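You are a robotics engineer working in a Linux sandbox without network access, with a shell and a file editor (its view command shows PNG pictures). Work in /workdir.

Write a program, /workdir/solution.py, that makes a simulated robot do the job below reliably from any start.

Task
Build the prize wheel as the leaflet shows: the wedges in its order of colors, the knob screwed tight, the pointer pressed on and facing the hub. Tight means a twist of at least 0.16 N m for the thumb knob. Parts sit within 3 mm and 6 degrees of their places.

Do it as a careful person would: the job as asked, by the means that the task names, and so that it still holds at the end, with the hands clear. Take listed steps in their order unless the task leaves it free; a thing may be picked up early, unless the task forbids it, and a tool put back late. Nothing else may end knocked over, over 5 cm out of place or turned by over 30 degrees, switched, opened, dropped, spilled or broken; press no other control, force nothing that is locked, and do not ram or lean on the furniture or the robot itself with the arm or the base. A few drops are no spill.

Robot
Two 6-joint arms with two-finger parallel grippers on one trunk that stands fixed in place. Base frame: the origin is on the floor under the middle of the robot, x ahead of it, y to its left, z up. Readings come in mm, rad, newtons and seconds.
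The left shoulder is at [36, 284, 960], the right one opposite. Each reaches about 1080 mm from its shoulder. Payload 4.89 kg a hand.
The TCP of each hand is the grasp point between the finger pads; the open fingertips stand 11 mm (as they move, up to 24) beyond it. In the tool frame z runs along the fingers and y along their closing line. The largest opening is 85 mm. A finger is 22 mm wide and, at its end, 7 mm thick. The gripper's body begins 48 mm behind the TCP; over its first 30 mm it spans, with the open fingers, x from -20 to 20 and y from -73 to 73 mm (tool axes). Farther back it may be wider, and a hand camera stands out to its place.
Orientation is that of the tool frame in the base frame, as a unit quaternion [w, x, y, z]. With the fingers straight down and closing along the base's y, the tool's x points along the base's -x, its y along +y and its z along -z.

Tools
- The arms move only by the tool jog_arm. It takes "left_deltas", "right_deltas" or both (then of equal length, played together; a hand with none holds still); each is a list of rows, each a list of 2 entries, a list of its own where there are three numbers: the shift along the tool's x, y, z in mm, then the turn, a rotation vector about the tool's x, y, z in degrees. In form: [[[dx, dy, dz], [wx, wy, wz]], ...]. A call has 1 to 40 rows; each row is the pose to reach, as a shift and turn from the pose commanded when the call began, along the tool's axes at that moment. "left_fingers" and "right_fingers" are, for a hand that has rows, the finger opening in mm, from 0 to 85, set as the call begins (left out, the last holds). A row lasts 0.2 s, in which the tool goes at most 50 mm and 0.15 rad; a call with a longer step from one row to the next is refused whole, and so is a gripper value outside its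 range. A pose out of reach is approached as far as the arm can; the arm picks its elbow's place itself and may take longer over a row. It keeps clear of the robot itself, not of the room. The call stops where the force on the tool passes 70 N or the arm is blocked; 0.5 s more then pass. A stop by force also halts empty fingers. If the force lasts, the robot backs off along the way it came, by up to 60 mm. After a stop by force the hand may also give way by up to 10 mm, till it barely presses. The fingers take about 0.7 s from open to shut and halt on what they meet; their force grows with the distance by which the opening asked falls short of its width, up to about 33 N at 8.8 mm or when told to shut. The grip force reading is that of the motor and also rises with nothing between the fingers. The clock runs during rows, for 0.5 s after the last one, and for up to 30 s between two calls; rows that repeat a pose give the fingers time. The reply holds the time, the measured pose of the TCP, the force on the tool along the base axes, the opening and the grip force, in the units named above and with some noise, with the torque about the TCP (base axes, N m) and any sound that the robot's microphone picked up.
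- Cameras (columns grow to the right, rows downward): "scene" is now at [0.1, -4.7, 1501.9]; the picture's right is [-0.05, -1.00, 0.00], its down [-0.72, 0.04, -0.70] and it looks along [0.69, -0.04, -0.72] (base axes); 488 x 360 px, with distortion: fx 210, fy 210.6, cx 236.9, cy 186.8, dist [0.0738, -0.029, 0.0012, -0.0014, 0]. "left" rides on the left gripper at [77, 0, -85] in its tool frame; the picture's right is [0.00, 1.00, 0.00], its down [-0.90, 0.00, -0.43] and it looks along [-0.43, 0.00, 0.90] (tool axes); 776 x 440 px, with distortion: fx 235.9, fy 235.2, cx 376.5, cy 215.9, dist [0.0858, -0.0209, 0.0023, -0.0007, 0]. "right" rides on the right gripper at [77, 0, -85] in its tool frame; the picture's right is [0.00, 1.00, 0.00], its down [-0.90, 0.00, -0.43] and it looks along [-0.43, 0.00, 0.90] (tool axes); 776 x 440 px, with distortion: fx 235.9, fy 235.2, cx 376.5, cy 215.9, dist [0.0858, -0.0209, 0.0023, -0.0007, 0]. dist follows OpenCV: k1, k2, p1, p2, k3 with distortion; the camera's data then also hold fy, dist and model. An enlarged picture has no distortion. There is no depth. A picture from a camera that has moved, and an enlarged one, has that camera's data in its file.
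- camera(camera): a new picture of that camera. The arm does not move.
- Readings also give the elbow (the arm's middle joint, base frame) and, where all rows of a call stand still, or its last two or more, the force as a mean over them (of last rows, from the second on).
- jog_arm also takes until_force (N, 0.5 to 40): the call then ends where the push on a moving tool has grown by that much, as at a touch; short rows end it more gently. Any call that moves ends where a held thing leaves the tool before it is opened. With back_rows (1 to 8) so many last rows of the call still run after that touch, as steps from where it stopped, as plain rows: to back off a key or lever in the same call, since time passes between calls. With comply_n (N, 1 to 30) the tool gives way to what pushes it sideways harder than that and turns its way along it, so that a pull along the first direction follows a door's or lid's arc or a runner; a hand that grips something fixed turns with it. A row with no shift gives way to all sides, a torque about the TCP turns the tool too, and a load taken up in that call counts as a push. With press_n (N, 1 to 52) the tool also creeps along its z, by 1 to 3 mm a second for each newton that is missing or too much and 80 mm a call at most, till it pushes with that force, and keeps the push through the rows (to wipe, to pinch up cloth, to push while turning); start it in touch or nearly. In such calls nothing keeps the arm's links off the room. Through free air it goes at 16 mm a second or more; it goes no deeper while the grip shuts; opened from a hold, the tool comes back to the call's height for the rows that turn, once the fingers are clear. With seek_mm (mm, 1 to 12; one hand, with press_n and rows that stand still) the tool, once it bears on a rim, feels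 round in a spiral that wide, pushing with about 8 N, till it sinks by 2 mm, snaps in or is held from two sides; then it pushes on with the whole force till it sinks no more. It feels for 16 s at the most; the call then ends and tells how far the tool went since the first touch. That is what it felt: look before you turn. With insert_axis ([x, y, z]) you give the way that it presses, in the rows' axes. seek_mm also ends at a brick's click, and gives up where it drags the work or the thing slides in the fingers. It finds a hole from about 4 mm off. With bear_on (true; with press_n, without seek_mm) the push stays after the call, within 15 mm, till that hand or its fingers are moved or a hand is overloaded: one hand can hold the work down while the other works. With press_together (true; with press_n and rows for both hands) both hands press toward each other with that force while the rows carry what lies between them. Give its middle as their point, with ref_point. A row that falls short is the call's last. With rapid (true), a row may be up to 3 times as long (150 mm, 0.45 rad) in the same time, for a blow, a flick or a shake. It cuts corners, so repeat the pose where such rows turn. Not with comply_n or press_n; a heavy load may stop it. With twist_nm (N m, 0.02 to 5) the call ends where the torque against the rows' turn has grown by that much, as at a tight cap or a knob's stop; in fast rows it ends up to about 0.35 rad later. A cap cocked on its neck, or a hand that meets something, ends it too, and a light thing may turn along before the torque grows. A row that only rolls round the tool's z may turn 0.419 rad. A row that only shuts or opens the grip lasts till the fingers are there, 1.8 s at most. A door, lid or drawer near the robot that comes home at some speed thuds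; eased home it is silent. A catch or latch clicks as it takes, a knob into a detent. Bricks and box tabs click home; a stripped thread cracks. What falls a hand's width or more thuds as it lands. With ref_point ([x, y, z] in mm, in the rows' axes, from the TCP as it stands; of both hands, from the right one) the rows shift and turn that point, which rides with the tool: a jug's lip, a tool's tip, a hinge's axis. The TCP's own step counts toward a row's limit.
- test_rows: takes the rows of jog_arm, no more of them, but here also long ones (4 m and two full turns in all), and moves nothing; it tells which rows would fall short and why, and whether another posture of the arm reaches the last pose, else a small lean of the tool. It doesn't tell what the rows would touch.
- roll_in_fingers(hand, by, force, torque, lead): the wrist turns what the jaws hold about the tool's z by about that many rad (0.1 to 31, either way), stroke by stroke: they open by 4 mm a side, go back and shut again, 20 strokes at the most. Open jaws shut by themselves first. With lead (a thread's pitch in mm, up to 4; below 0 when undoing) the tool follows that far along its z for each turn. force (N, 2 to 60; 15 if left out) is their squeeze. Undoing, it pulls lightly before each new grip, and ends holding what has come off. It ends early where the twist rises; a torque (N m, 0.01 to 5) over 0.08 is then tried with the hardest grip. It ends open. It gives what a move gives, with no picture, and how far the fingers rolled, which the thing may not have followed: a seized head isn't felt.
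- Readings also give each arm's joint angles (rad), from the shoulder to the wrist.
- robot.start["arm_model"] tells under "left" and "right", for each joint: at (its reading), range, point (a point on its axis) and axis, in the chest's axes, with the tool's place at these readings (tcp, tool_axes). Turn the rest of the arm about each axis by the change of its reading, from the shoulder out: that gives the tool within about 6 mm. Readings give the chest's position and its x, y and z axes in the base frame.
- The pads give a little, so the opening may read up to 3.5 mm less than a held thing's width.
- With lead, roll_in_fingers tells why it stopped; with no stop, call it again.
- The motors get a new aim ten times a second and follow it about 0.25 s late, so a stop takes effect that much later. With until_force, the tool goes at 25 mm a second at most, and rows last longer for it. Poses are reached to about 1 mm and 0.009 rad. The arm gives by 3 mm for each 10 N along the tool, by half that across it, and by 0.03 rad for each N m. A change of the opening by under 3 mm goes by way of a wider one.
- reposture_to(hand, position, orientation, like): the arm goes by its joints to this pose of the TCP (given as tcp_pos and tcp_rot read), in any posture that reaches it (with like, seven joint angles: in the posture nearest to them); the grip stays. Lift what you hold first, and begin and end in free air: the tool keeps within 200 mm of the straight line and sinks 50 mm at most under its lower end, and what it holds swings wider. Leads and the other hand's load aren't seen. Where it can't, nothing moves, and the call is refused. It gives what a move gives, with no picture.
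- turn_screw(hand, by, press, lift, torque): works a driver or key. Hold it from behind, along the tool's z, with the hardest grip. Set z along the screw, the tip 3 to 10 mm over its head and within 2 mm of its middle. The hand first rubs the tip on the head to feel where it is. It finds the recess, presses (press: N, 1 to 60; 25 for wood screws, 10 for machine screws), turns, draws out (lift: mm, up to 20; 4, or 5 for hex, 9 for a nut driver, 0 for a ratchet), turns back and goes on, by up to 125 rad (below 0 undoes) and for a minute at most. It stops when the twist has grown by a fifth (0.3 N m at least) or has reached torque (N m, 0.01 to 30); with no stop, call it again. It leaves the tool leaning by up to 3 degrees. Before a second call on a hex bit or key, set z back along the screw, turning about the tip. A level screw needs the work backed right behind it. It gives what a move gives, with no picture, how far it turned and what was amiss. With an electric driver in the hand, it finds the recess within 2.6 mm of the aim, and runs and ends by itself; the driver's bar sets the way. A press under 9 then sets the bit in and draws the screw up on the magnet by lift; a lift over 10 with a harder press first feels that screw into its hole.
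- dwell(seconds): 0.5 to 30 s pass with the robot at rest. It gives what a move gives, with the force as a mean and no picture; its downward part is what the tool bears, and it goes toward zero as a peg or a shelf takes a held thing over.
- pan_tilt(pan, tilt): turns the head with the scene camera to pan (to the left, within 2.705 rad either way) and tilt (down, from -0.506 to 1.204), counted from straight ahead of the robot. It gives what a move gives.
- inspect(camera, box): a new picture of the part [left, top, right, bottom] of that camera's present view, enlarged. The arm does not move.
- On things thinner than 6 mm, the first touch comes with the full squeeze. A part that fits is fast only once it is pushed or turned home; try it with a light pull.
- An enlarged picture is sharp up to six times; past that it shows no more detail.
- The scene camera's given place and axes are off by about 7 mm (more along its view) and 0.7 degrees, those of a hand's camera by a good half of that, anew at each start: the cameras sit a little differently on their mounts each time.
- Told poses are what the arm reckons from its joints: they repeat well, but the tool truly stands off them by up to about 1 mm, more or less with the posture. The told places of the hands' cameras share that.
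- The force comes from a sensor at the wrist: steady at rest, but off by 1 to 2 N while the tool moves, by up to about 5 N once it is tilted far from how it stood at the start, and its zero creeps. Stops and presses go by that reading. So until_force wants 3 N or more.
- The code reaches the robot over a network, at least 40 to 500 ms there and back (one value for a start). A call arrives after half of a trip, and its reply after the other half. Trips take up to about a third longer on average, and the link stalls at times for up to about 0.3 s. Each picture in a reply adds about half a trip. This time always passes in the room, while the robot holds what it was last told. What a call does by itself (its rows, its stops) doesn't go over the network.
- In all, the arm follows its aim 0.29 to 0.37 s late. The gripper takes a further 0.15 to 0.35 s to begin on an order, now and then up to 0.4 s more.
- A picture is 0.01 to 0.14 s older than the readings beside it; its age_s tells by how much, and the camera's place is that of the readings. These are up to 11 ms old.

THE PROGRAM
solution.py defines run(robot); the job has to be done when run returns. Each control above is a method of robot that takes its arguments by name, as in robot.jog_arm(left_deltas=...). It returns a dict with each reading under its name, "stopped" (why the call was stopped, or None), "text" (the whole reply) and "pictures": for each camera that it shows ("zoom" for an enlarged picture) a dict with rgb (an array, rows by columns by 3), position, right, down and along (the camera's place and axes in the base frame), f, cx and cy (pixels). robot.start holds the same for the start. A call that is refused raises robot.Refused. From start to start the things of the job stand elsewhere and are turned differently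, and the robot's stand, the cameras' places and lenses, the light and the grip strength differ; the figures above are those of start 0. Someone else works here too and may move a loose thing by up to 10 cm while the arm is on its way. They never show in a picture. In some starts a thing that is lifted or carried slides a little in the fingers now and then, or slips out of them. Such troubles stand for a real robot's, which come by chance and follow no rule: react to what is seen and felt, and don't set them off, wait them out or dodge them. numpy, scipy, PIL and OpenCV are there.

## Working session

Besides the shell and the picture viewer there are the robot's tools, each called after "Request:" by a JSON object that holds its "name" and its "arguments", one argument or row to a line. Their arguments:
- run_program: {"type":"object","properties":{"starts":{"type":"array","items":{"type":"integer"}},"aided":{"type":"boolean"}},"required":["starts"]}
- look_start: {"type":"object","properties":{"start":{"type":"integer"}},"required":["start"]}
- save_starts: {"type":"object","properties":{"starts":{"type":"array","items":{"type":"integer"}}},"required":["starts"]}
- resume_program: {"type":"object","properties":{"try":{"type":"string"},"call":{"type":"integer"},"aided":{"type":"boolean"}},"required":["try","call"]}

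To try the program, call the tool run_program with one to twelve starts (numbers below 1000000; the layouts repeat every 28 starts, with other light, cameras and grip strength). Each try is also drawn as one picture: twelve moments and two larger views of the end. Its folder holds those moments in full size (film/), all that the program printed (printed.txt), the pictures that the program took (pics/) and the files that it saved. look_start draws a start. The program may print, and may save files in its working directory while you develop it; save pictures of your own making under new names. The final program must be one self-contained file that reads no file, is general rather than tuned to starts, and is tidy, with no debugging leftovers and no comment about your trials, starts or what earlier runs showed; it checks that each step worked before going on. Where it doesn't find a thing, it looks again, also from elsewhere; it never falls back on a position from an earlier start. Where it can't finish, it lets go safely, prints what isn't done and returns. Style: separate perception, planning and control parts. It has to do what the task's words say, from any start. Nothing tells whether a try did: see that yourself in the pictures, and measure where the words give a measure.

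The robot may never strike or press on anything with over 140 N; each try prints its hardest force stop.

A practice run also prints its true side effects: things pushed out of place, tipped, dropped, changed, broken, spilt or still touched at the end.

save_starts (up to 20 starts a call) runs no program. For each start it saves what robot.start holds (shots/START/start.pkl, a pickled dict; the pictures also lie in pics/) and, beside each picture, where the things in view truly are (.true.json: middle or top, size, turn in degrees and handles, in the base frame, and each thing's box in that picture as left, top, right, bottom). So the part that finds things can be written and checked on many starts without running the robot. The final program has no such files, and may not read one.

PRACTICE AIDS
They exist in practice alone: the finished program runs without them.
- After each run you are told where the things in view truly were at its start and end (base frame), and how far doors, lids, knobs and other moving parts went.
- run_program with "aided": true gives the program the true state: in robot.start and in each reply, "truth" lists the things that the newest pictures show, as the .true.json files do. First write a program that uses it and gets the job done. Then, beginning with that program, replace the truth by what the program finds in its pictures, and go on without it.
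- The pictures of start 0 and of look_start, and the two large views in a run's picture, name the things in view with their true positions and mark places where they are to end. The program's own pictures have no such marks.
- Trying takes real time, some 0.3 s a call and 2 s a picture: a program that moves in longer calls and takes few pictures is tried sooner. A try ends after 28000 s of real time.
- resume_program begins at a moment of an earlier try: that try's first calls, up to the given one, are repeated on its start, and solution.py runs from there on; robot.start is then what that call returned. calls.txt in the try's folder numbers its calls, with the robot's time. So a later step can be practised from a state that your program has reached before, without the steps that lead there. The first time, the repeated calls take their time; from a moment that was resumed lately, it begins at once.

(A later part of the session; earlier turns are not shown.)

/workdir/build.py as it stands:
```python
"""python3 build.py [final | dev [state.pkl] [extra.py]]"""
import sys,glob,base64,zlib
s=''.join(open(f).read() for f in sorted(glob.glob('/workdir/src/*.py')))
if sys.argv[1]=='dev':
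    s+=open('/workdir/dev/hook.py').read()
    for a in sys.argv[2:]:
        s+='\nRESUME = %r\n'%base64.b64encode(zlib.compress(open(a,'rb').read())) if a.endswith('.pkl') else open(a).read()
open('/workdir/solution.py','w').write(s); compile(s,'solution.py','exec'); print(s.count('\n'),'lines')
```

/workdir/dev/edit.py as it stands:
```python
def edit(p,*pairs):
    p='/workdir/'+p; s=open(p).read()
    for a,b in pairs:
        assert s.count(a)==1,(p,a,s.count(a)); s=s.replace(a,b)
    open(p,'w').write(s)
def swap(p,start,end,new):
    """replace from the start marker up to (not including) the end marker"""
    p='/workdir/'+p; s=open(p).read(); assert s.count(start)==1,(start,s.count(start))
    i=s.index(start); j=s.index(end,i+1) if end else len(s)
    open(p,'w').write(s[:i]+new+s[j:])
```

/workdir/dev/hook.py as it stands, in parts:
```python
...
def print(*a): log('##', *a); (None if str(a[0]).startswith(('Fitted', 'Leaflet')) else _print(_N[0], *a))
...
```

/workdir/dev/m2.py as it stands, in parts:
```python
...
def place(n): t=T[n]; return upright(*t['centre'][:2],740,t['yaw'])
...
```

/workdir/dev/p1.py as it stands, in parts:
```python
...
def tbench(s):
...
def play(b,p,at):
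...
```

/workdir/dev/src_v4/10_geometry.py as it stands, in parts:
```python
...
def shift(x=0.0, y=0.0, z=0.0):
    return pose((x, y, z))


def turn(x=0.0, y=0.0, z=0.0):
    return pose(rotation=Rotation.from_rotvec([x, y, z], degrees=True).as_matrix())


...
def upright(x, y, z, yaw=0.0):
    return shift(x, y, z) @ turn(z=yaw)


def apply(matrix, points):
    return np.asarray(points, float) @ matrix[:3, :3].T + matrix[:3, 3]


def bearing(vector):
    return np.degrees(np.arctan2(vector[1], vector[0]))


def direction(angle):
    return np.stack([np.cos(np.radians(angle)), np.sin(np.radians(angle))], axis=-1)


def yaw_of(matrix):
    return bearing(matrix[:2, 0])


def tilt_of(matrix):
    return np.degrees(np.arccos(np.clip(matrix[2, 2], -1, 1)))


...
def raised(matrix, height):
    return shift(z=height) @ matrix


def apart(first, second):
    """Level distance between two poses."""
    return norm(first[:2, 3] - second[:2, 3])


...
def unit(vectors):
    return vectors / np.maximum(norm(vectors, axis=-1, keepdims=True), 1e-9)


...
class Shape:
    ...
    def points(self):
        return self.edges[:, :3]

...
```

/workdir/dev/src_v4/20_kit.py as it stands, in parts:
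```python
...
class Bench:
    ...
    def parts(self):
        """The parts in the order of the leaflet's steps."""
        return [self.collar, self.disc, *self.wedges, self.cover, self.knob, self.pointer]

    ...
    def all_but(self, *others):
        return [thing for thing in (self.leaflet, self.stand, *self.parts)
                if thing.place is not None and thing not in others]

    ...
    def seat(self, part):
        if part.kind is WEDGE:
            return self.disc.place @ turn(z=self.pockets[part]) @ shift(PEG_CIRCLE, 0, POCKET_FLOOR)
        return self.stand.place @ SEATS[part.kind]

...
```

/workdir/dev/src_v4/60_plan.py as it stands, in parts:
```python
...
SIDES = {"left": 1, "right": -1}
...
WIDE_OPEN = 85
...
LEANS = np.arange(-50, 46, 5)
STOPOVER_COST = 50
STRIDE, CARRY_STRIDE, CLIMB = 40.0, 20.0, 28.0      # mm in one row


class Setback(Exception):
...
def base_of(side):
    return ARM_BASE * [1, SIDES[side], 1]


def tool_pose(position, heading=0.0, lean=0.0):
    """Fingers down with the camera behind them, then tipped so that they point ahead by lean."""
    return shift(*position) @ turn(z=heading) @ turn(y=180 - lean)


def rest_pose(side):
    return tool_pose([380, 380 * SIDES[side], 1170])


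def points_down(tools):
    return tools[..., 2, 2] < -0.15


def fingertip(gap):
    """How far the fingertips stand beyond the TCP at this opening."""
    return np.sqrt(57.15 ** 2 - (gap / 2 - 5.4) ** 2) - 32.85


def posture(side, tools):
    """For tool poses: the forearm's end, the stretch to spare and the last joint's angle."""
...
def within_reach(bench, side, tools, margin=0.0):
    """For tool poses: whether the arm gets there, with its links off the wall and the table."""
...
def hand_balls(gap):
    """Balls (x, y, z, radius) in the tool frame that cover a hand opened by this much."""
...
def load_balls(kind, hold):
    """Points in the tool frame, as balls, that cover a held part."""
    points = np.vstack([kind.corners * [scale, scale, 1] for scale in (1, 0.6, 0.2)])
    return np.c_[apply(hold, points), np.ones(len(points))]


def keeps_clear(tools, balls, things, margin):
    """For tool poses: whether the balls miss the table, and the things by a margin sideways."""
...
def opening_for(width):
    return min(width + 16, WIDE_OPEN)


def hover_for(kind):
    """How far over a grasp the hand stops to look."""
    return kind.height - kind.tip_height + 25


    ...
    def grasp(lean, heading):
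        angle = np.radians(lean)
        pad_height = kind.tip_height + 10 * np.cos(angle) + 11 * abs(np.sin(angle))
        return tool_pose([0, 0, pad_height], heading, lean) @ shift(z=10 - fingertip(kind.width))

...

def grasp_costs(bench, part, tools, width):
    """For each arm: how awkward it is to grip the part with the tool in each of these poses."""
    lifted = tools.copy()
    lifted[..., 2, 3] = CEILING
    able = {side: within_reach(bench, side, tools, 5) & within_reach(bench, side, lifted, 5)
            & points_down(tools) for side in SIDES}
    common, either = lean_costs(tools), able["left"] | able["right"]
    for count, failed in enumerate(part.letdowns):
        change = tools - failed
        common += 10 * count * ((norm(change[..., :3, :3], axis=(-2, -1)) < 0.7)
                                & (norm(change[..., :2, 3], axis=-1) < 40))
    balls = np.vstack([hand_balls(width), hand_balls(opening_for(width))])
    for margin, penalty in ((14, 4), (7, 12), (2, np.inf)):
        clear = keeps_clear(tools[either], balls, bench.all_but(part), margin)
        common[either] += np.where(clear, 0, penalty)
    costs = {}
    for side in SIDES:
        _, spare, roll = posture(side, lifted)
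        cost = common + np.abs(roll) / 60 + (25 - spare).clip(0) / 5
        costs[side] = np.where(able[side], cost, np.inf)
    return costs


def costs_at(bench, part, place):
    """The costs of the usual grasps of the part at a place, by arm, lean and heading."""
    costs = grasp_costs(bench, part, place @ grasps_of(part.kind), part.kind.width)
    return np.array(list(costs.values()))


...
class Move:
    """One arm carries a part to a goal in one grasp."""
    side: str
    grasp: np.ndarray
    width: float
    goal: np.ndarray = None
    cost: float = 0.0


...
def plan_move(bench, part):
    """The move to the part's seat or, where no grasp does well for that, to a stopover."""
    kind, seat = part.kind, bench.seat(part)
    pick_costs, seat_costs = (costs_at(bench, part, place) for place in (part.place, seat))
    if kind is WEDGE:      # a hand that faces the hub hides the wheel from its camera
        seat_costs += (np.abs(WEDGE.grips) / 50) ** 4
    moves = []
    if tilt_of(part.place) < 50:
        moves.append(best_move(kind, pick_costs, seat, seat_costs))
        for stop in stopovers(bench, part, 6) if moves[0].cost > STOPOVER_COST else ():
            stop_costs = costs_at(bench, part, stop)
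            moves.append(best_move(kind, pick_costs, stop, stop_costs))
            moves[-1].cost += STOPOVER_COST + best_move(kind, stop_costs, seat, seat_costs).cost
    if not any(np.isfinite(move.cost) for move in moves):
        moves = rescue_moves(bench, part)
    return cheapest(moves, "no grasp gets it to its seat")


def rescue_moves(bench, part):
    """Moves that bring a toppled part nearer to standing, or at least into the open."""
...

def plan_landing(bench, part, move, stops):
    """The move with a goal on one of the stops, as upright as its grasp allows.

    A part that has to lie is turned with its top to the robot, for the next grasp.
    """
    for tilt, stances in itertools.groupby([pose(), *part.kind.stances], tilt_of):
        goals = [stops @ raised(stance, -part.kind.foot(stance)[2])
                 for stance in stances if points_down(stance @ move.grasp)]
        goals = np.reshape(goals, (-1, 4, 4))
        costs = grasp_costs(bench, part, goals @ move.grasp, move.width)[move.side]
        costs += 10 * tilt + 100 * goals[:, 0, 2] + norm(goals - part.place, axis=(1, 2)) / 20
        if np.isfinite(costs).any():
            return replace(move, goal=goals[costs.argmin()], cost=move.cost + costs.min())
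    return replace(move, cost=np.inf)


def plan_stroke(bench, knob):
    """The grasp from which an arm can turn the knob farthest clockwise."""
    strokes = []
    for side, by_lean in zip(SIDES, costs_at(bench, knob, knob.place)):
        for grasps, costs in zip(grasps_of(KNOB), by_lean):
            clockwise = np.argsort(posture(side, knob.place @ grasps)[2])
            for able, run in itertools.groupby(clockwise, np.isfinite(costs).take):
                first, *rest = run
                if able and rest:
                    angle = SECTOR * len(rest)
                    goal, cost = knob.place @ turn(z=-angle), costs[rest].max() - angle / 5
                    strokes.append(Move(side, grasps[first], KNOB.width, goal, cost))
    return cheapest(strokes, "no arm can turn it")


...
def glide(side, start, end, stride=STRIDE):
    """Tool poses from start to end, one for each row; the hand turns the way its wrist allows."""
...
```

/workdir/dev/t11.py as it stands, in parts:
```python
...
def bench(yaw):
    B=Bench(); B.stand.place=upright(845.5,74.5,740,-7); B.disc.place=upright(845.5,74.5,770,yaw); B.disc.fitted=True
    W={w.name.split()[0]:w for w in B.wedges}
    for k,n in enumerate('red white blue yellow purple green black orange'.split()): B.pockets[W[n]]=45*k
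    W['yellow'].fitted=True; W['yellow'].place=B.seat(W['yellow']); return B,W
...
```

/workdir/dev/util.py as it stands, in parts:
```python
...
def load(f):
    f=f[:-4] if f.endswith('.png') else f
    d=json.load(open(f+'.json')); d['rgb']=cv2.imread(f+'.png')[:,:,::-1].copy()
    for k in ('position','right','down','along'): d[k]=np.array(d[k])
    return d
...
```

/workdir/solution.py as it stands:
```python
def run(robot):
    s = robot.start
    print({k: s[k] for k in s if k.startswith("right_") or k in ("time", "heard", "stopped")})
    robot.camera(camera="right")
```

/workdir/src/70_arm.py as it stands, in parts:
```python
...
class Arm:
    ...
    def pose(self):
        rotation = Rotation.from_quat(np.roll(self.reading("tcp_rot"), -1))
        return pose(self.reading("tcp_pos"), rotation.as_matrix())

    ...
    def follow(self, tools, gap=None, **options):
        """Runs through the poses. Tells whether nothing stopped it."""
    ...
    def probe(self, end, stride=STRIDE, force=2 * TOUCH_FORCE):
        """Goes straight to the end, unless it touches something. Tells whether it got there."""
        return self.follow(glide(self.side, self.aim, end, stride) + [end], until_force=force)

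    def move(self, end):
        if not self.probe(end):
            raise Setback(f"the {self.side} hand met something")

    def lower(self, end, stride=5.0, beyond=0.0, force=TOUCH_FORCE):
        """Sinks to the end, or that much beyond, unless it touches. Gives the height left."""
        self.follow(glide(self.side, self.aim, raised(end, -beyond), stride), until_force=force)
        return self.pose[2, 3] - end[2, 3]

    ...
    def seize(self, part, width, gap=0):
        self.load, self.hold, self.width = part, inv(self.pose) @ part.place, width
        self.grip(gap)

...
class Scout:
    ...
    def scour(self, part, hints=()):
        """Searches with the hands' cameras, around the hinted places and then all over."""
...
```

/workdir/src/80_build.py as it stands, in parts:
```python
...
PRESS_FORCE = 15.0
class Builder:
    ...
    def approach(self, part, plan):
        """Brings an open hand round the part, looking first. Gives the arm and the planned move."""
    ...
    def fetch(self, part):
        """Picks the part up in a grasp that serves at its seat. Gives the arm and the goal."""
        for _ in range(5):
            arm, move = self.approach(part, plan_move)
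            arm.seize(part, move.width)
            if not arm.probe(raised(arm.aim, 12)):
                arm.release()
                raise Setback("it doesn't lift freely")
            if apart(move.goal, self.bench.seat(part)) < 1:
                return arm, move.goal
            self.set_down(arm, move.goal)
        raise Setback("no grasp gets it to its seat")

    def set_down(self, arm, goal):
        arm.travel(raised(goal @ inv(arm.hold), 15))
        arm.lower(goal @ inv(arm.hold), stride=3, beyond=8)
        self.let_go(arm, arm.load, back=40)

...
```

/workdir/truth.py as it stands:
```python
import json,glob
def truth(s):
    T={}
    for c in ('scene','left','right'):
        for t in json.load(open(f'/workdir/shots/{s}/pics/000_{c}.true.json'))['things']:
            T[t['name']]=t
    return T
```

Request:
{"name": "resume_program", "arguments": {
  "try": "025_start2855",
  "call": 103
}}

```text
start 2855: the program ran to its end; ended at 215 s after 1 calls; force stops 0; side effects: none; picture: runs/026_start2855/film.png
truly, at the start (base frame, mm): wheel stand middle [865.0, 72.0, 778.0], turned -7.0 degrees; glide collar middle [748.0, 564.0, 745.0], turned -155.0 degrees; ribbed disc middle [981.0, 445.0, 754.0], turned 171.0 degrees; red wedge middle [883.0, -241.0, 753.0], turned 17.0 degrees; white wedge middle [768.0, -136.0, 753.0], turned 143.0 degrees; blue wedge middle [1078.0, -315.0, 753.0], turned 75.0 degrees; yellow wedge middle [799.0, -357.0, 753.0], turned -82.0 degrees; purple wedge middle [874.0, -123.0, 753.0], turned 2.0 degrees; green wedge middle [1020.0, -191.0, 753.0], turned -98.0 degrees; black wedge middle [749.0, -249.0, 753.0], turned -11.0 degrees; orange wedge middle [919.0, -413.0, 753.0],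 turned 6.0 degrees; hub cover middle [756.0, 334.0, 749.0], turned 4.0 degrees; thumb knob middle [794.0, 441.0, 753.0], turned 32.0 degrees; arrow pointer middle [948.0, 276.0, 766.0], turned -160.0 degrees
truly, at the end (base frame, mm): wheel stand middle [865.0, 72.0, 778.0], turned -7.0 degrees; glide collar middle [845.0, 75.0, 765.0], turned 173.0 degrees; ribbed disc middle [846.0, 75.0, 784.0], turned 173.0 degrees; red wedge middle [883.0, -241.0, 753.0], turned 17.0 degrees; white wedge middle [768.0, -136.0, 753.0], turned 143.0 degrees; blue wedge middle [1078.0, -315.0, 753.0], turned 75.0 degrees; yellow wedge middle [811.0, 120.0, 789.0], turned 128.0 degrees; purple wedge middle [874.0, -123.0, 753.0], turned 2.0 degrees; green wedge middle [1020.0, -191.0, 753.0], turned -98.0 degrees; black wedge middle [749.0, -249.0, 753.0], turned -11.0 degrees; orange wedge middle [919.0, -413.0, 753.0], turned 6.0 degrees; hub cover middle [756.0, 334.0, 749.0], turned 4.0 degrees; thumb knob middle [794.0, 441.0, 753.0], turned 32.0 degrees; arrow pointer middle [948.0, 276.0, 766.0], turned -160.0 degrees; leaflet middle [1192.0, 80.0, 873.0], turned -89.0 degrees
{'stopped': None, 'time': 214.8, 'right_tcp_pos': [1074.6, -287.2, 798.1], 'right_tcp_rot': [0.046, 0.931, -0.131, 0.338], 'right_wrist_force': [0.5, -0.1, -0.9], 'right_wrist_torque': [0.05, 0.07, 0.08], 'right_finger_gap': 27.6, 'right_grasp_force': 0.1, 'right_joint angles': [0.047, 1.396, 0.0, 0.463, 2.529, 1.775, -2.887], 'right_elbow': [477.9, -392.9, 1034.0]}
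```

Request:
{"name": "resume_program", "arguments": {
  "try": "025_start2855",
  "call": 104
}}

```text
start 2855: the program ran to its end; ended at 217 s after 1 calls; force stops 0; side effects: none; picture: runs/027_start2855/film.png
truly, at the start (base frame, mm): wheel stand middle [865.0, 72.0, 778.0], turned -7.0 degrees; glide collar middle [748.0, 564.0, 745.0], turned -155.0 degrees; ribbed disc middle [981.0, 445.0, 754.0], turned 171.0 degrees; red wedge middle [883.0, -241.0, 753.0], turned 17.0 degrees; white wedge middle [768.0, -136.0, 753.0], turned 143.0 degrees; blue wedge middle [1078.0, -315.0, 753.0], turned 75.0 degrees; yellow wedge middle [799.0, -357.0, 753.0], turned -82.0 degrees; purple wedge middle [874.0, -123.0, 753.0], turned 2.0 degrees; green wedge middle [1020.0, -191.0, 753.0], turned -98.0 degrees; black wedge middle [749.0, -249.0, 753.0], turned -11.0 degrees; orange wedge middle [919.0, -413.0, 753.0], turned 6.0 degrees; hub cover middle [756.0, 334.0, 749.0], turned 4.0 degrees; thumb knob middle [794.0, 441.0, 753.0], turned 32.0 degrees; arrow pointer middle [948.0, 276.0, 766.0], turned -160.0 degrees
truly, at the end (base frame, mm): wheel stand middle [865.0, 72.0, 778.0], turned -7.0 degrees; ribbed disc middle [846.0, 75.0, 784.0], turned 173.0 degrees; red wedge middle [883.0, -241.0, 753.0], turned 17.0 degrees; white wedge middle [768.0, -136.0, 753.0], turned 143.0 degrees; blue wedge middle [1147.0, -329.0, 753.0], turned 64.0 degrees; yellow wedge middle [811.0, 120.0, 789.0], turned 128.0 degrees; purple wedge middle [874.0, -123.0, 753.0], turned 2.0 degrees; green wedge middle [1020.0, -191.0, 753.0], turned -98.0 degrees; black wedge middle [749.0, -249.0, 753.0], turned -11.0 degrees; orange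 wedge middle [919.0, -413.0, 753.0], turned 6.0 degrees; hub cover middle [756.0, 334.0, 749.0], turned 4.0 degrees; thumb knob middle [794.0, 441.0, 753.0], turned 32.0 degrees; arrow pointer middle [948.0, 276.0, 766.0], turned -160.0 degrees; leaflet middle [1192.0, 80.0, 873.0], turned -89.0 degrees
{'stopped': None, 'time': 216.7, 'right_tcp_pos': [1074.6, -287.2, 775.2], 'right_tcp_rot': [0.048, 0.931, -0.125, 0.339], 'right_wrist_force': [0.4, 0.5, -0.6], 'right_wrist_torque': [-0.01, 0.06, 0.03], 'right_finger_gap': 27.6, 'right_grasp_force': 0.1, 'right_joint angles': [0.047, 1.433, 0.0, 0.449, 2.553, 1.777, -2.899], 'right_elbow': [479.9, -392.9, 1019.0]}
```

```bash
cd /workdir && python3 build.py final && cd dev && cat util.py | head -40; cat hook.py; cat > p5.py <<'EOF'
from p1 import *
rng=np.random.default_rng(0)
def maxreach(z,ahead,leans,margin):
    best=0
    for a in np.radians(leans):
        L=HAND_LENGTH+ahead
        v=z+L*np.cos(a)-100*np.sin(a)-960
        r=np.sqrt((ARM_SPAN-margin)**2-v*v)+L*np.sin(a)+100*np.cos(a)
        best=max(best,np.hypot(r,134))
    return best
from collections import Counter
C=Counter(); N=0
for s in range(28):
    b=tbench(s)
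    for p in b.parts:
        k=p.kind
        r0=maxreach(740+k.tip_height+15,fingertip(k.width)-10,[45],5)
        r1=maxreach(740+k.tip_height+15,fingertip(k.width)-10,[55,60],1)
        top=8 if k is WEDGE else min(k.height,10) if k is DISC else k.height
        r2=maxreach(740+top+9,fingertip(0),[45,50,55],1)-6
        for _ in range(300):
            d=rng.uniform(40,100)*direction(rng.uniform(0,360))
            pl=shift(*d)@p.place
            dist=min(norm((pl[:3,3]-base_of(sd))[:2]) for sd in SIDES)
            near=min(norm((apply(pl,k.corners)-base_of(sd))[:,:2],axis=1).min() for sd in SIDES)
            N+=1
            name=p.name.split()[-1]
            if dist>r0: C[name,'now']+=1
            if dist>r1: C[name,'lean']+=1
            if dist>r0 and near+6>r2: C[name,'drag']+=1
    print(s,b.table,round(r0),round(r1),round(r2),sorted(int(min(norm((p.place[:3,3]-base_of(sd))[:2]) for sd in SIDES)) for p in b.parts)[-3:])
for k,v in sorted(C.items()): print(k,'%.2f%%'%(100*v/N))
EOF
python3 p5.py
```

```text
2119 lines
import json,glob,cv2,numpy as np,sys
sys.path.insert(0,'/workdir')
from mont import mont
from truth import truth
def load(f):
    f=f[:-4] if f.endswith('.png') else f
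    d=json.load(open(f+'.json')); d['rgb']=cv2.imread(f+'.png')[:,:,::-1].copy()
    for k in ('position','right','down','along'): d[k]=np.array(d[k])
    return d
def src(*pre):
    return ''.join(open(f).read() for f in sorted(glob.glob('/workdir/src/*.py')) if not pre or f.split('/')[-1][:2] in pre)
def overlay(G,view,shape,place,img=None,s=2):
    if img is None: img=cv2.resize(view.image[:,:,::-1].astype(np.uint8),None,fx=s,fy=s,interpolation=cv2.INTER_CUBIC)
    m=G['match_edges'](view,shape,place,0.7)
    if len(m.points):
        px=view.project(G['apply'](place,m.points)); ok=m.found&(np.abs(m.misses(place))<max(1,.5*m.px_per_mm))
        for p,o in zip(px,ok): cv2.circle(img,tuple(np.round(((p+.5)*s-.5)*8).astype(int).tolist()),10,(255,255,0) if o else (255,0,255),-1,cv2.LINE_AA,3)
    return img


# ---------------- development hook ----------------
import pickle, time, traceback, sys, base64, zlib
np.set_printoptions(precision=1, suppress=True, linewidth=200)
_OFF = {'stand': -20, 'wedge': 24.5, 'pointer': 17}
_T = {}; _N = [0]; _LOG = []; _B = []
_print = print
def log(*a): _LOG.append(' '.join(str(x) for x in a))
def print(*a): log('##', *a); (None if str(a[0]).startswith(('Fitted', 'Leaflet')) else _print(_N[0], *a))
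def _flush(): pickle.dump(_C, open('cases.pkl', 'wb')); open('log.txt', 'w').write('\n'.join(_LOG) + '\n')
def _truth(part):
    for n, t in _T.items():
        if part.name in n and 'centre' in t: return upright(*t['centre'][:2], t['foot_top_z'][0], t['yaw']) @ shift(_OFF.get(n.split()[1], 0)), t.get('tilt')
def _true(part):
    t = _truth(part)
    return 'err %s tilt %s' % (step_of(inv(part.kind.twin(t[0], part.place)) @ part.place), t[1]) if t else ''
def _p(M): return '%s y%.1f t%.1f' % (M[:3, 3], yaw_of(M), tilt_of(M))
class _Robot:
    def __init__(s, r): s.r = r; s.start = dict(r.start); s.Refused = r.Refused
    def __getattr__(s, name):
        def call(**k):
            r = getattr(s.r, name)(**k); _N[0] += 1
            tr = r.get('truth')
            for t in (tr['things'] if isinstance(tr, dict) else tr) if tr else ():
                o = _T.get(t['name']); _T[t['name']] = t
                if o and 'centre' in t and _B and norm(np.subtract(o['centre'], t['centre'])) > 12 and t['centre'][2] < 770 and not (_B[0].bench.loose and _B[0].bench.loose[0].name in t['name']): print('TRUTH moved', t['name'], o['centre'], t['centre'])
            if name == 'jog_arm':
                d = 'left' if 'left_deltas' in k else 'right'
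                log('  %d %.0fs %s n%d' % (_N[0], r['time'], d[0], len(k[d + '_deltas'])), ' '.join('%s=%s' % (a.split('_')[a.endswith('fingers')], b) for a, b in k.items() if 'deltas' not in a and 'axis' not in a),
                    np.array(r[d + '_tcp_pos']), 'F', np.array(r[d + '_wrist_force']), 'Mz', r[d + '_wrist_torque'][2], 'g', r[d + '_finger_gap'], r[d + '_grasp_force'], 'j6 %.0f' % np.degrees(r[d + '_joint angles'][-1]), r.get('heard') or '', (r['stopped'] or '').replace('the force on the tool changed by as much as was asked', 'TOUCH').replace('stopped in ', '').split(';')[0][:110])
            return r
        return call
def _draw(view, shape, place, tag):
    img = np.ascontiguousarray(view.image[:, :, ::-1]).astype(np.uint8); m = Matches(view, shape, place, 1)
    for p, o in zip(m.pixels, m.pair(0, m.tolerance)[1] / m.weights): cv2.circle(img, tuple(np.round(p * 8).astype(int).tolist()), 12, (255, 255, 0) if o > .5 else (255, 0, 255), -1, cv2.LINE_AA, 3)
    cv2.imwrite('o%03d_%s.jpg' % (_N[0], tag.replace(' ', '_')), img)
_C = []
def _case(what, view, **k): _C.append(dict(what=what, n=_N[0], mount=view.mount, balance=view.balance, screens=[np.float32(x) for x in view.screens], **k))
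def _wrap(owner, name, after):
    old = owner[name] if isinstance(owner, dict) else getattr(owner, name)
    def new(*a, **k):
        t = time.process_time(); r = old(*a, **k); after(r, time.process_time() - t, *a); return r
    owner.__setitem__(name, new) if isinstance(owner, dict) else setattr(owner, name, new)
def _a_rec(r, t, view, bench, part, *a):
    _case('sight', view, things={p.name: (p.place, p.fitted) for p in bench.all_but()}, table=bench.table, name=part.name, place=part.place, args=a, true=_truth(part))
    if r is None: log(_N[0], 'sight', part.name, 'NONE %.1fs' % t, _p(part.place), _true(part)); _draw(view, part.kind.shape, part.place, 'none_' + part.name); return
    q = copy.copy(part); q.place = r.place; free = fit(view, part.kind.shape, r.place, part.kind.spread(1, 1, 3, 3, 3, 2), 1)
    log(_N[0], 'sight', part.name, _p(r.place), 'sup %.2f col %.2f mis %.2f' % (r.support, colour_doubt(view, part, r.place), misgiving(r, bench, part, a[1])), 'moved', step_of(inv(part.place) @ r.place), 'free', step_of(inv(r.place) @ free.place)[2:5], '%.2f' % free.support, _true(q), '%.1fs' % t); _draw(view, part.kind.shape, r.place, part.name)
def _a_grp(r, t, view, group, z):
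    q = copy.copy(group[0]); q.place = r.place; _case('group', view, group=[(p.name, p.place) for p in group], z=z, true=_truth(q))
    log(_N[0], 'group', q.name, _p(r.place), 'sup %.2f' % r.support, 'moved', (r.place - group[0].place)[:2, 3], '%.1f' % yaw_of(inv(group[0].place) @ r.place), _true(q), '%.1fs' % t); _draw(view, shape_of(group, group[0].place), r.place, 'group')
def _a_mea(r, t, view, kind, tool, hold):
    name = [p.name for p in _B[0].bench.parts if p.kind is kind][0]; _case('load', view, name=name, tool=tool, hold=hold)
    log(_N[0], 'load', step_of(inv(tool @ hold) @ r.place), 'sup %.2f' % r.support); _draw(view, kind.shape, r.place, 'load')
def _a_on(r, t, b, part):
    if norm(b.offset(part)[:2]) < 15: log('is_on', part.name, r, b.offset(part))
def _a_low(r, t, *a): log('      left %.1f' % r)
def _a_cal(r, t, *a): log('calib', np.round(step_of(r[0]), 2).tolist(), 'loss %.2f %.1fs' % (r[2], t))
def _a_sur(r, t, sc, *a):
    log('survey %.1fs' % t, 'missing', [p.name for p in sc.bench.loose if p not in r])
    for p, s in r.items(): log('   ', p.name, _p(p.place), 'sup %.2f merit %.2f doubt %.2f' % (s.support, s.merit, doubt(s, p)), _true(p))
def _state(*a):
    b = _B[0]; B = b.bench
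    st = dict(parts={p.name: (p.place, p.fitted, B.pockets.get(p)) for p in [B.leaflet, B.stand] + B.parts}, table=B.table, order=[w.name for w in B.wedges], n=_N[0],
              eyes={e.name: {k: (v.__dict__ if k == 'lens' else v) for k, v in e.__dict__.items() if k != 'robot'} for e in [b.scout.scene] + [x.eye for x in b.scout.arms.values()]})
    pickle.dump(st, open('state%03d.pkl' % _N[0], 'wb')); log('STATE', _N[0]); _flush()
def _a_stock(r, t, sc):
    log('stock', 'table', sc.bench.table, 'leaflet', _p(sc.bench.leaflet.place), 'bal', sc.scene.balance, [a.eye.balance for a in sc.arms.values()])
    for p in sc.bench.all_but(sc.bench.leaflet): log('   ', p.name, _p(p.place), _true(p))
    _state()
def _a_plan(r, t, b, part): log('plan', part.name, r.side, 'lean %.0f head %.0f cost %.0f' % (np.degrees(np.arctan2(-r.grasp[2, 0], -r.grasp[2, 2])), bearing(r.grasp[:2, 1]) - 90, r.cost), _p(r.goal), '%.1fs' % t)
G = globals()
for _n, _f in (('recognise', _a_rec), ('recognise_group', _a_grp), ('measure_held', _a_mea), ('calibrate', _a_cal), ('plan_move', _a_plan), ('plan_stroke', _a_plan)): _wrap(G, _n, _f)
_wrap(Scout, 'survey', _a_sur); _wrap(Scout, 'take_stock', _a_stock); _wrap(Builder, 'install', _state); _wrap(Builder, 'is_on', _a_on); _wrap(Arm, 'lower', _a_low)
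RESUME = None
def extra(b): pass
def run(robot):
    R = _Robot(robot); t0 = time.time()
    if RESUME:
        st = pickle.loads(zlib.decompress(base64.b64decode(RESUME))); _N[0] = st['n']
        R.start = dict(R.dwell(seconds=0.5)); R.start['pictures'] = {n: R.camera(camera=n)['pictures'][n] for n in st['eyes']}
    b = Builder(R); _B.append(b)
    if RESUME:
        B = b.bench; B.table = st['table']; B.wedges.sort(key=lambda w: st['order'].index(w.name))
        for p in [B.leaflet, B.stand] + B.parts:
            p.place, p.fitted, k = st['parts'][p.name]
            if k is not None: B.pockets[p] = k
        for e in [b.scout.scene] + [x.eye for x in b.scout.arms.values()]: e.mount, e.balance = st['eyes'][e.name]['mount'], st['eyes'][e.name]['balance']
        b.scout.take_stock = lambda: None
    try: extra(b); b.build()
    except Exception: print(traceback.format_exc()[-900:])
    finally: _print('calls', _N[0], 'cpu %.0f wall %.0f' % (time.process_time(), time.time() - t0)); _flush()
0 [885. -30.] 1065 1080 1084 [780, 791, 804]
1 [890.  80.] 1065 1080 1084 [790, 898, 966]
2 [970. -75.] 1065 1080 1084 [949, 977, 981]
3 [975. -70.] 1065 1080 1084 [859, 877, 955]
4 [920.  20.] 1065 1080 1084 [842, 851, 900]
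5 [880. -15.] 1065 1080 1084 [818, 870, 913]
6 [995. 105.] 1065 1080 1084 [944, 981, 1017]
7 [985. -10.] 1065 1080 1084 [859, 909, 1012]
8 [970.  55.] 1065 1080 1084 [848, 856, 921]
9 [1035.   80.] 1065 1080 1084 [926, 996, 1020]
10 [1005.   35.] 1065 1080 1084 [879, 928, 1020]
11 [1030.   15.] 1065 1080 1084 [931, 951, 1014]
12 [935. -85.] 1065 1080 1084 [808, 845, 864]
13 [935. -50.] 1065 1080 1084 [779, 827, 830]
14 [980.  85.] 1065 1080 1084 [864, 902, 924]
15 [930.  65.] 1065 1080 1084 [801, 873, 901]
16 [975.  20.] 1065 1080 1084 [879, 929, 974]
17 [965. -85.] 1065 1080 1084 [874, 899, 962]
18 [970.  85.] 1065 1080 1084 [838, 870, 980]
19 [885. 135.] 1065 1080 1084 [795, 863, 926]
20 [995. -85.] 1065 1080 1084 [902, 911, 942]
21 [940. -30.] 1065 1080 1084 [854, 894, 929]
22 [925. 110.] 1065 1080 1084 [861, 881, 885]
23 [995. 125.] 1065 1080 1084 [882, 920, 999]
24 [990. 140.] 1065 1080 1084 [898, 947, 985]
25 [945.  30.] 1065 1080 1084 [848, 878, 923]
26 [1000.   45.] 1065 1080 1084 [943, 993, 1017]
27 [1015.   85.] 1065 1080 1084 [921, 978, 1032]
('wedge', 'drag') 0.11%
('wedge', 'lean') 0.35%
('wedge', 'now') 0.67%
```

```bash
cd /workdir/dev && cat edit.py && sed -n 1,140p ../src/10_geometry.py
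```

```text
def edit(p,*pairs):
    p='/workdir/'+p; s=open(p).read()
    for a,b in pairs:
        assert s.count(a)==1,(p,a,s.count(a)); s=s.replace(a,b)
    open(p,'w').write(s)
def swap(p,start,end,new):
    """replace from the start marker up to (not including) the end marker"""
    p='/workdir/'+p; s=open(p).read(); assert s.count(start)==1,(start,s.count(start))
    i=s.index(start); j=s.index(end,i+1) if end else len(s)
    open(p,'w').write(s[:i]+new+s[j:])
"""Builds the prize wheel as its leaflet shows.

Perception fits models of the kit's edges to enlarged pictures. Planning picks an arm, a grasp
and a clear route for each part. Control lines the part up by eye, seats it by feel and checks
the result; after any trouble it finds the part again and repeats the step.
"""

import contextlib
import copy
import functools
import itertools
from dataclasses import dataclass, field, replace

import cv2
import numpy as np
from numpy.lib.stride_tricks import sliding_window_view
from numpy.linalg import inv, norm
from scipy.optimize import least_squares, linear_sum_assignment
from scipy.spatial import KDTree
from scipy.spatial.transform import Rotation

# ======================================================================
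# Geometry. Poses are 4 x 4 matrices; lengths are in mm, angles in degrees.
# ======================================================================

UP = np.array([0.0, 0.0, 1.0])


def pose(position=(0, 0, 0), rotation=np.eye(3)):
    matrix = np.eye(4)
    matrix[:3, :3], matrix[:3, 3] = rotation, position
    return matrix


def shift(x=0.0, y=0.0, z=0.0):
    return pose((x, y, z))


def turn(x=0.0, y=0.0, z=0.0):
    return pose(rotation=Rotation.from_rotvec([x, y, z], degrees=True).as_matrix())


def motion(step):
    """The pose for six numbers: a shift and a rotation vector."""
    return shift(*step[:3]) @ turn(*step[3:])


def step_of(matrix):
    return np.r_[matrix[:3, 3], Rotation.from_matrix(matrix[:3, :3]).as_rotvec(degrees=True)]


def upright(x, y, z, yaw=0.0):
    return shift(x, y, z) @ turn(z=yaw)


def apply(matrix, points):
    return np.asarray(points, float) @ matrix[:3, :3].T + matrix[:3, 3]


def bearing(vector):
    return np.degrees(np.arctan2(vector[1], vector[0]))


def direction(angle):
    return np.stack([np.cos(np.radians(angle)), np.sin(np.radians(angle))], axis=-1)


def yaw_of(matrix):
    return bearing(matrix[:2, 0])


def tilt_of(matrix):
    return np.degrees(np.arccos(np.clip(matrix[2, 2], -1, 1)))


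def wrap(angle, period=360.0):
    return (angle + period / 2) % period - period / 2


def raised(matrix, height):
    return shift(z=height) @ matrix


def apart(first, second):
    """Level distance between two poses."""
    return norm(first[:2, 3] - second[:2, 3])


def angle_between(first, second):
    return norm(step_of(inv(first) @ second)[3:])


def mismatch(first, second):
    """How far two poses differ, with a degree counted as a millimetre."""
    return norm(step_of(inv(first) @ second))


def unit(vectors):
    return vectors / np.maximum(norm(vectors, axis=-1, keepdims=True), 1e-9)


def at_height(points, z):
    return np.c_[points, np.full(len(points), float(z))]


def widened(points, margin):
    return (points[:, None] + at_height(circle(margin, 8), 0)).reshape(-1, 3)


def circle(radius, corners=48):
    return radius * direction(np.arange(corners) * 360 / corners)


def rectangle(length, width):
    return np.array([[1, 1], [-1, 1], [-1, -1], [1, -1]]) * [length / 2, width / 2]


class Shape:
    """Points on the edges of a thing, and convex solids that may hide them.

    An edge row holds a point, the tangent, the normals of the two faces that meet
    there, the radius of the rounding and a weight. A solid is a list of planes.
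    """

    def __init__(self, edges=np.zeros((0, 14)), solids=()):
        self.edges, self.solids = edges, list(solids)

    def __add__(self, other):
        return Shape(np.vstack([self.edges, other.edges]), self.solids + other.solids)

    @property
    def points(self):
        return self.edges[:, :3]

    def moved(self, matrix):
        edges = self.edges.copy()
        edges[:, :12] = (edges[:, :12].reshape(-1, 3) @ matrix[:3, :3].T).reshape(-1, 12)
        edges[:, :3] += matrix[:3, 3]
        return Shape(edges, [planes @ inv(matrix) for planes in self.solids])
```

```bash
cd /workdir/dev && python3 - <<'EOF'
import pickle
s=pickle.load(open('/workdir/shots/27/start.pkl','rb'))
for j in s['arm_model']['right'].items(): print(j)
EOF
cat > e30.py <<'EOF'
from edit import *
edit('src/60_plan.py',
('''STOPOVER_COST = 50
''','''STOPOVER_COST = 50
DRAG_LENGTH = 70.0
'''),
('''    return min(width + 16, WIDE_OPEN)
''','''    return min(width + 16, WIDE_OPEN) if width else 0
'''),
('''    """One arm carries a part to a goal in one grasp."""
''','''    """One arm carries a part to a goal in one grasp or, if the width is 0, drags it there."""
'''),
('''    if not any(np.isfinite(move.cost) for move in moves):
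        moves = rescue_moves(bench, part)
''','''    for resort in (rescue_moves, drag_moves):
        if not any(np.isfinite(move.cost) for move in moves):
            moves = resort(bench, part)
'''),
('''def plan_landing(bench, part, move, stops):
''','''def drag_moves(bench, part):
    """Moves in which a fingertip, pressed on a part that no grasp reaches, draws it nearer."""
    if tilt_of(part.place) > 10 or part.place[2, 3] > TABLE_Z + 5:
        return []
    rim, moves = part.kind.plan.points[::2], []
    spots = apply(part.place, rim + 7 * unit(rim.mean(0) - rim))
    for side in SIDES:
        heading = bearing(part.centre - base_of(side))
        tools = np.array([
            tool_pose(spot, heading, lean) @ shift(x=-7, z=-fingertip(0)) @ turn(z=swivel)
            for spot, lean, swivel in itertools.product(spots, range(30, 56, 5), (-100, 100))])
        tools = tools[keeps_clear(raised(tools, 1), hand_balls(0), [part], 3)]
        costs = grasp_costs(bench, part, tools, 0)[side]
        for aside in (0, -25, 25, -50, 50):
            pull = shift(*-DRAG_LENGTH * direction(heading + aside))
            goal = pull @ part.place
            free = keeps_clear(goal[None], load_balls(part.kind, pose()), bench.all_but(part), 2)
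            totals = costs + grasp_costs(bench, part, pull @ tools, 0)[side] + abs(aside)
            moves += [Move(side, inv(part.place) @ tool, 0, goal, total)
                      for tool, total in zip(tools, totals) if free]
    return moves


def plan_landing(bench, part, move, stops):
'''))
edit('src/80_build.py',
('''            arm, move = self.approach(part, plan_move)
            arm.seize(part, move.width)
''','''            arm, move = self.approach(part, plan_move)
            if not move.width:
                self.drag(arm, part, move.goal)
                continue
            arm.seize(part, move.width)
'''),
('''    def set_down(self, arm, goal):
''','''    def drag(self, arm, part, goal):
        """Presses the fingertip on the part, draws it along and looks where it has stayed."""
        arm.lower(arm.aim, stride=1, beyond=8)
        arm.probe(goal @ inv(part.place) @ arm.aim, stride=5, force=2 * PRESS_FORCE)
        arm.follow(glide(arm.side, arm.aim, raised(arm.aim, hover_for(part.kind))))
        self.scout.scour(part, [goal])

    def set_down(self, arm, goal):
'''))
EOF
python3 e30.py && cat > p6.py <<'EOF'
from p1 import *
b=tbench(27)
for p in b.parts[:3]: p.place=b.seat(p); p.fitted=True
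p=b.wedges[1]
p.place=upright(1147,-329,740,64)@shift(24.5)
t=time.time()
try:
    m=plan_move(b,p); print(m.side,m.width,m.cost,(p.place@m.grasp)[:3,3],180-tilt_of(m.grasp),m.goal[:3,3],posture(m.side,p.place@m.grasp))
except Setback as e: print(e)
print(time.time()-t)
rim=p.kind.plan.points; spots=apply(p.place, rim + 7 * unit(rim.mean(0) - rim))
d=norm((spots-base_of('right'))[:,:2],axis=1); s=spots[d.argmin()]; print(d.min(),s)
for lean in range(40,66,5):
  for dh in (-10,0,10):
    T=tool_pose(s,bearing(p.centre-base_of('right'))+dh,lean)@shift(x=-7,z=-fingertip(0))
    print(lean,dh,posture('right',T),[keeps_clear((T@turn(z=sw))[None],hand_balls(0),[],0)[0] for sw in (90,100,120,150)])
EOF
python3 p6.py
```

```text
('at', [-0.10559, 0.16406, 0.0, 1.78128, 1.94587, 1.56957, -0.10612])
('range', [[-2.96706, 2.96706], [-1.65806, 1.95477], [0.0, 0.0], [0.03491, 2.86234], [-1.15192, 4.76475], [-2.96706, 2.96706], [-3.05433, 3.05433]])
('point', [[60.0, -420.0, 0.0], [74.6, -282.8, 0.0], [74.6, -282.8, 0.0], [129.8, -420.4, 419.3], [492.6, -458.8, 275.8], [506.0, -332.5, 275.8], [605.5, -343.0, 175.9]])
('axis', [[0.0, 0.0, 1.0], [0.1054, 0.9944, 0.0], [0.0, 0.0, 0.0], [0.1054, 0.9944, 0.0], [-0.1054, -0.9944, 0.0], [-0.9944, 0.1054, -0.0005], [0.0006, 0.0012, -1.0]])
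('slides', [False, False, False, False, False, False, False])
('tcp', [605.5, -342.8, 33.8])
('tool_axes', [[-1.0, -0.0005, -0.0006], [-0.0005, 1.0, 0.0012], [0.0006, 0.0012, -1.0]])
no grasp gets it to its seat
3.323270082473755
1071.4130743688631 [1129.2 -351.2  748. ]
40 -10 (array([ 880.3, -465.7,  892. ]), np.float64(-12.358816664796336), np.float64(1.551022110322686)) [np.True_, np.True_, np.True_, np.True_]
40 0 (array([ 875.6, -491.8,  892.6]), np.float64(-9.537974924563173), np.float64(-7.54975974932927)) [np.True_, np.True_, np.True_, np.True_]
40 10 (array([ 874.9, -517.2,  894.8]), np.float64(-11.24680904398349), np.float64(-16.864383837916098)) [np.True_, np.True_, np.True_, np.True_]
45 -10 (array([ 868.8, -464.5,  870.4]), np.float64(-2.967051710275996), np.float64(1.4602367979705677)) [np.True_, np.True_, np.True_, np.True_]
45 0 (array([ 863.5, -493.5,  870.9]), np.float64(0.2299803073684643), np.float64(-7.114731282375816)) [np.True_, np.True_, np.True_, np.True_]
45 10 (array([ 862.5, -521.7,  873.1]), np.float64(-1.5751853415983987), np.float64(-15.950615575109204)) [np.True_, np.True_, np.True_, np.True_]
50 -10 (array([ 859.2, -463.4,  847.8]), np.float64(3.7481558975624694), np.float64(1.352232780789562)) [np.True_, np.True_, np.True_, np.True_]
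50 0 (array([ 853.4, -495.1,  848.3]), np.float64(7.283595822929328), np.float64(-6.595331696682676)) [np.True_, np.True_, np.True_, np.True_]
50 10 (array([ 852.1, -526. ,  850.3]), np.float64(5.334543772504844), np.float64(-14.844607865107356)) [np.True_, np.True_, np.True_, np.True_]
55 -10 (array([ 851.7, -462.5,  824.4]), np.float64(7.667755450294521), np.float64(1.2274284873619454)) [np.True_, np.True_, np.True_, np.True_]
55 0 (array([ 845.3, -496.8,  824.9]), np.float64(11.489810932340447), np.float64(-5.993026209371747)) [np.True_, np.True_, np.True_, np.True_]
55 10 (array([ 843.8, -530.1,  826.7]), np.float64(9.318651678052674), np.float64(-13.54468042937874)) [np.True_, np.True_, np.True_, np.True_]
60 -10 (array([ 846.2, -461.7,  800.5]), np.float64(8.72059530167519), np.float64(1.0866205269028237)) [np.True_, np.True_, np.True_, np.True_]
60 0 (array([ 839.3, -498.4,  800.9]), np.float64(12.76585984487599), np.float64(-5.311165903332773)) [np.True_, np.True_, np.True_, np.True_]
60 10 (array([ 837.8, -534. ,  802.4]), np.float64(10.269841002091994), np.float64(-12.053508476667925)) [np.True_, np.True_, np.True_, np.True_]
65 -10 (array([ 842.8, -461.2,  776.2]), np.float64(6.887340360114422), np.float64(0.931007547041673)) [np.False_, np.False_, np.False_, np.True_]
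65 0 (array([ 835.5, -500. ,  776.4]), np.float64(11.084611407825491), np.float64(-4.555173389961205)) [np.False_, np.False_, np.False_, np.True_]
65 10 (array([ 834. , -537.7,  777.6]), np.float64(8.147815184536967), np.float64(-10.379174450104628)) [np.False_, np.False_, np.False_, np.True_]
```

```bash
cd /workdir/dev && cat > e31.py <<'EOF'
from edit import *
edit('src/60_plan.py',
('''def grasp_costs(bench, part, tools, width):
''','''def grasp_costs(bench, part, tools, width, reserve=5):
'''),
('''    able = {side: within_reach(bench, side, tools, 5) & within_reach(bench, side, lifted, 5)
            & points_down(tools) for side in SIDES}
''','''    able = {side: within_reach(bench, side, np.array([tools, lifted]), reserve).all(0)
            & points_down(tools) for side in SIDES}
'''))
swap('src/60_plan.py','def drag_moves(','def plan_landing(','')
edit('src/60_plan.py',('''def plan_stroke(bench, knob):
''','''def drag_moves(bench, part):
    """Moves in which a fingertip, pressed on a part that no grasp reaches, draws it nearer."""
    if tilt_of(part.place) > 10 or part.place[2, 3] > TABLE_Z + 5:
        return []
    side = min(SIDES, key=lambda side: norm(part.centre - base_of(side)))
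    heading, rim = bearing(part.centre - base_of(side)), part.kind.plan.points[::2]
    spots = apply(part.place, rim + 7 * unit(rim.mean(0) - rim))
    tools = np.array([
        tool_pose(spot, heading, lean) @ shift(x=-7, z=-fingertip(0)) @ turn(z=swivel)
        for spot, lean, swivel in itertools.product(spots, (30, 40, 45, 49), (-90, 90))])
    tools = tools[keeps_clear(raised(tools, 1), hand_balls(0), [part], 3)]
    moves = []
    for aside in (0, -25, 25, -50, 50):
        pull = shift(*-DRAG_LENGTH * direction(heading + aside))
        goal = pull @ part.place
        if keeps_clear(goal[None], load_balls(part.kind, pose()), bench.all_but(part), 2):
            costs = grasp_costs(bench, part, np.array([tools, pull @ tools]), 0, reserve=0)[side]
            moves += [Move(side, inv(part.place) @ tool, 0, goal, cost + abs(aside))
                      for tool, cost in zip(tools, costs.sum(0))]
    return moves


def plan_stroke(bench, knob):
'''))
EOF
python3 e31.py && python3 p6.py | head -3
cat > p7.py <<'EOF'
from p1 import *
from collections import Counter
rng=np.random.default_rng(int(sys.argv[1])); C=Counter()
for s in (6,7,9,10,11,23,26,27):
    b=tbench(s)
    for p in b.parts[:2]: p.place=b.seat(p); p.fitted=True
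    far=lambda p:min(norm((p.place[:3,3]-base_of(sd))[:2]) for sd in SIDES)
    p=max(b.wedges,key=far); p0=p.place; n=0
    while n<3:
        p.fitted=False
        p.place=shift(*rng.uniform(40,100)*direction(rng.uniform(0,360)))@p0@turn(z=rng.uniform(-15,15))
        if far(p)<1035 or not keeps_clear(p.place[None],load_balls(p.kind,pose()),b.all_but(p),3): continue
        n+=1; d=far(p); at={k:rest_pose(k) for k in SIDES}; t=time.time()
        near=min(norm((p.corners-base_of(sd))[:,:2],axis=1).min() for sd in SIDES)
        try: txt=play(b,p,at)
        except Setback as e: txt=' FAIL '+str(e)
        print(s,round(d),round(near),txt,'%.0fs'%(time.time()-t),flush=True)
EOF
nproc; for i in 0 1 2; do python3 p7.py $i > /tmp/p7_$i.txt & done; wait; cat /tmp/p7_?.txt | sort -k2 -n
```

```text
right 0 54.22693047457622 [1116.1 -350.   769.1] 49.0 [1088.  -312.8  740. ] (array([ 856. , -492.6,  852.9]), np.float64(5.575670989120454), np.float64(83.39958287495054))
2.7532992362976074
1071.4130743688631 [1129.2 -351.2  748. ]
2
11 1035 1020  R30 R30 R30 R30 L45 NOT DONE 17s
23 1037 1005  R40 L0 4s
26 1037 1003  R45 5s
11 1038 1025  R30 R30 R30 R30 L35 NOT DONE 19s
23 1038 1004  R40 L0 5s
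27 1038 999  R35 4s
7 1040 990  R35 6s
23 1041 1009  R40 L0 4s
23 1041 999  R35 L0 4s
6 1041 986  R35 R0 7s
6 1042 983  R40 R0 6s
10 1043 1020  R40 L20 7s
23 1045 1000  R40 L0 4s
26 1045 1010  R45 6s
27 1045 1012  R40 2s
9 1045 1027  R40 1s
7 1046 1001  R40 R20 7s
7 1046 1017  R40 R20 7s
10 1048 1033  R40 L20 4s
23 1048 1010  R40 L0 3s
26 1048 1013  R50 6s
27 1049 1008  R45 5s
11 1050 1025  R40 R30 R30 R30 R30 NOT DONE 18s
6 1055 999  R45 L0 8s
23 1057 1022  R45 L0 5s
6 1058 997  R50 L0 6s
7 1059 1028  R45 R20 7s
11 1061 1035  FAIL no grasp gets it to its seat 14s
7 1061 1026  R45 R20 7s
7 1061 1031  R45 R20 6s
7 1061 1031  R45 R20 8s
11 1064 1039  FAIL no grasp gets it to its seat 14s
9 1064 1040  R45 R10 3s
9 1066 1039  R50 L0 3s
10 1067 1048  R40 R25 L20 9s
10 1067 1055  R40 R25 L20 9s
26 1068 1034  R45 R30 4s
6 1068 1012  R30 R25 R0 13s
7 1068 1037  R40 R30 13s
27 1069 1038  R40 R30 5s
9 1069 1045  R40 R25 3s
7 1070 1036  R40 R30 11s
6 1072 1015  R30 R25 R0 13s
9 1072 1045  R40 R30 3s
9 1074 1045  R40 R25 4s
26 1075 1041  R40 R30 7s
11 1077 1060  R45 R30 R30 R30 R30 NOT DONE 18s
6 1079 1024  R30 R30 R0 12s
10 1081 1066  R49 R30 L20 8s
11 1081 1064  R45 R30 R30 R30 R30 NOT DONE 16s
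23 1082 1047  R40 R35 L0 8s
27 1082 1052  R40 R40 7s
9 1083 1060  R45 R30 3s
26 1084 1049  R40 R35 7s
9 1084 1059  R45 R35 3s
23 1086 1048  R40 R35 L0 9s
9 1088 1060  R45 R35 2s
11 1089 1071  R49 R30 R30 R30 R30 NOT DONE 15s
11 1089 1076  FAIL no grasp gets it to its seat 4s
27 1089 1053  R40 R35 5s
6 1089 1029  R40 R30 R0 12s
27 1096 1056  R40 R40 4s
26 1097 1065  R49 R35 5s
26 1099 1065  R49 R40 6s
27 1100 1069  R49 R40 8s
10 1101 1087  FAIL no grasp gets it to its seat 4s
10 1107 1095  FAIL no grasp gets it to its seat 4s
10 1109 1098  FAIL no grasp gets it to its seat 4s
6 1109 1049  R40 R35 R0 12s
10 1111 1089  FAIL no grasp gets it to its seat 4s
26 1114 1080  FAIL no grasp gets it to its seat 7s
27 1119 1079  FAIL no grasp gets it to its seat 2s
```

```bash
cd /workdir/dev && cat > p8.py <<'EOF'
from p1 import *
b=tbench(11)
for p in b.parts[:2]: p.place=b.seat(p); p.fitted=True
for p in b.all_but(): print(p.name,p.place[:3,3],round(yaw_of(p.place)))
far=lambda p:min(norm((p.place[:3,3]-base_of(sd))[:2]) for sd in SIDES)
p=max(b.wedges,key=far); print(p.name,b.seat(p)[:3,3],[norm((b.seat(p)[:3,3]-base_of(sd))[:2]) for sd in SIDES])
p.place=shift(25,0)@p.place
for k in range(6):
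    print('pick',costs_at(b,p,p.place).min((1,2)),'seat',costs_at(b,p,b.seat(p)).min((1,2)))
    m=plan_move(b,p); print(m.side,m.width,m.cost,m.goal[:3,3],yaw_of(m.goal)); p.place=m.goal
    if apart(m.goal,b.seat(p))<1: break
EOF
python3 p8.py; python3 p1.py 11
```

```text
leaflet [1119.    46.7  740. ] 0
stand [920.   84.7 740. ] -178
collar [920.   84.7 760. ] -178
disc [920.   84.7 770. ] -178
yellow wedge [ 717.9 -455.1  740. ] -145
blue wedge [ 981.1 -433.9  740. ] 55
white wedge [745.1 -63.  740. ] 78
red wedge [ 905.4 -238.6  740. ] -6
orange wedge [ 831.7 -383.4  740. ] -172
black wedge [ 753.4 -251.   740. ] -136
green wedge [ 978.8 -171.2  740. ] 171
purple wedge [1069.7 -325.7  740. ] -146
hub cover [846. -82. 740.] 38
knob [781. 532. 740.] 166
pointer [801.  261.7 740. ] -107
purple wedge [1002.9   87.6  776. ] [np.float64(999.811974895092), np.float64(1070.8795422702894)]
pick [ inf 23.5] seat [17.3  inf]
right 0 36.41288900628071 [1025.1 -332.8  740. ] -146.0
pick [ inf 10.1] seat [17.3  inf]
right 0 32.654275821665635 [ 955.4 -340.   740. ] -146.0
pick [inf 2.6] seat [17.3  inf]
right 0 57.657306721935285 [ 889.3 -317.   740. ] -146.0
pick [inf 0.1] seat [17.3  inf]
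right 0 57.62558459542531 [ 822.4 -296.3  740. ] -146.0
pick [24.9  0.1] seat [17.3  inf]
left 12 144.67718900017178 [900.4 275.4 740. ] -30.00000000000003
pick [ 0. inf] seat [17.3  inf]
left 12 47.90272130364889 [1002.9   87.6  776. ] 2.0000000000000173
11 19s [  7.2  39.8 789. ] col L5 | dis L10 | yel R35 | blu R5 R15 | whi L0 | red R10 | ora R20 | bla R45 | gre R15 L15 | pur R30 L25 | hub L10 | kno L5
```

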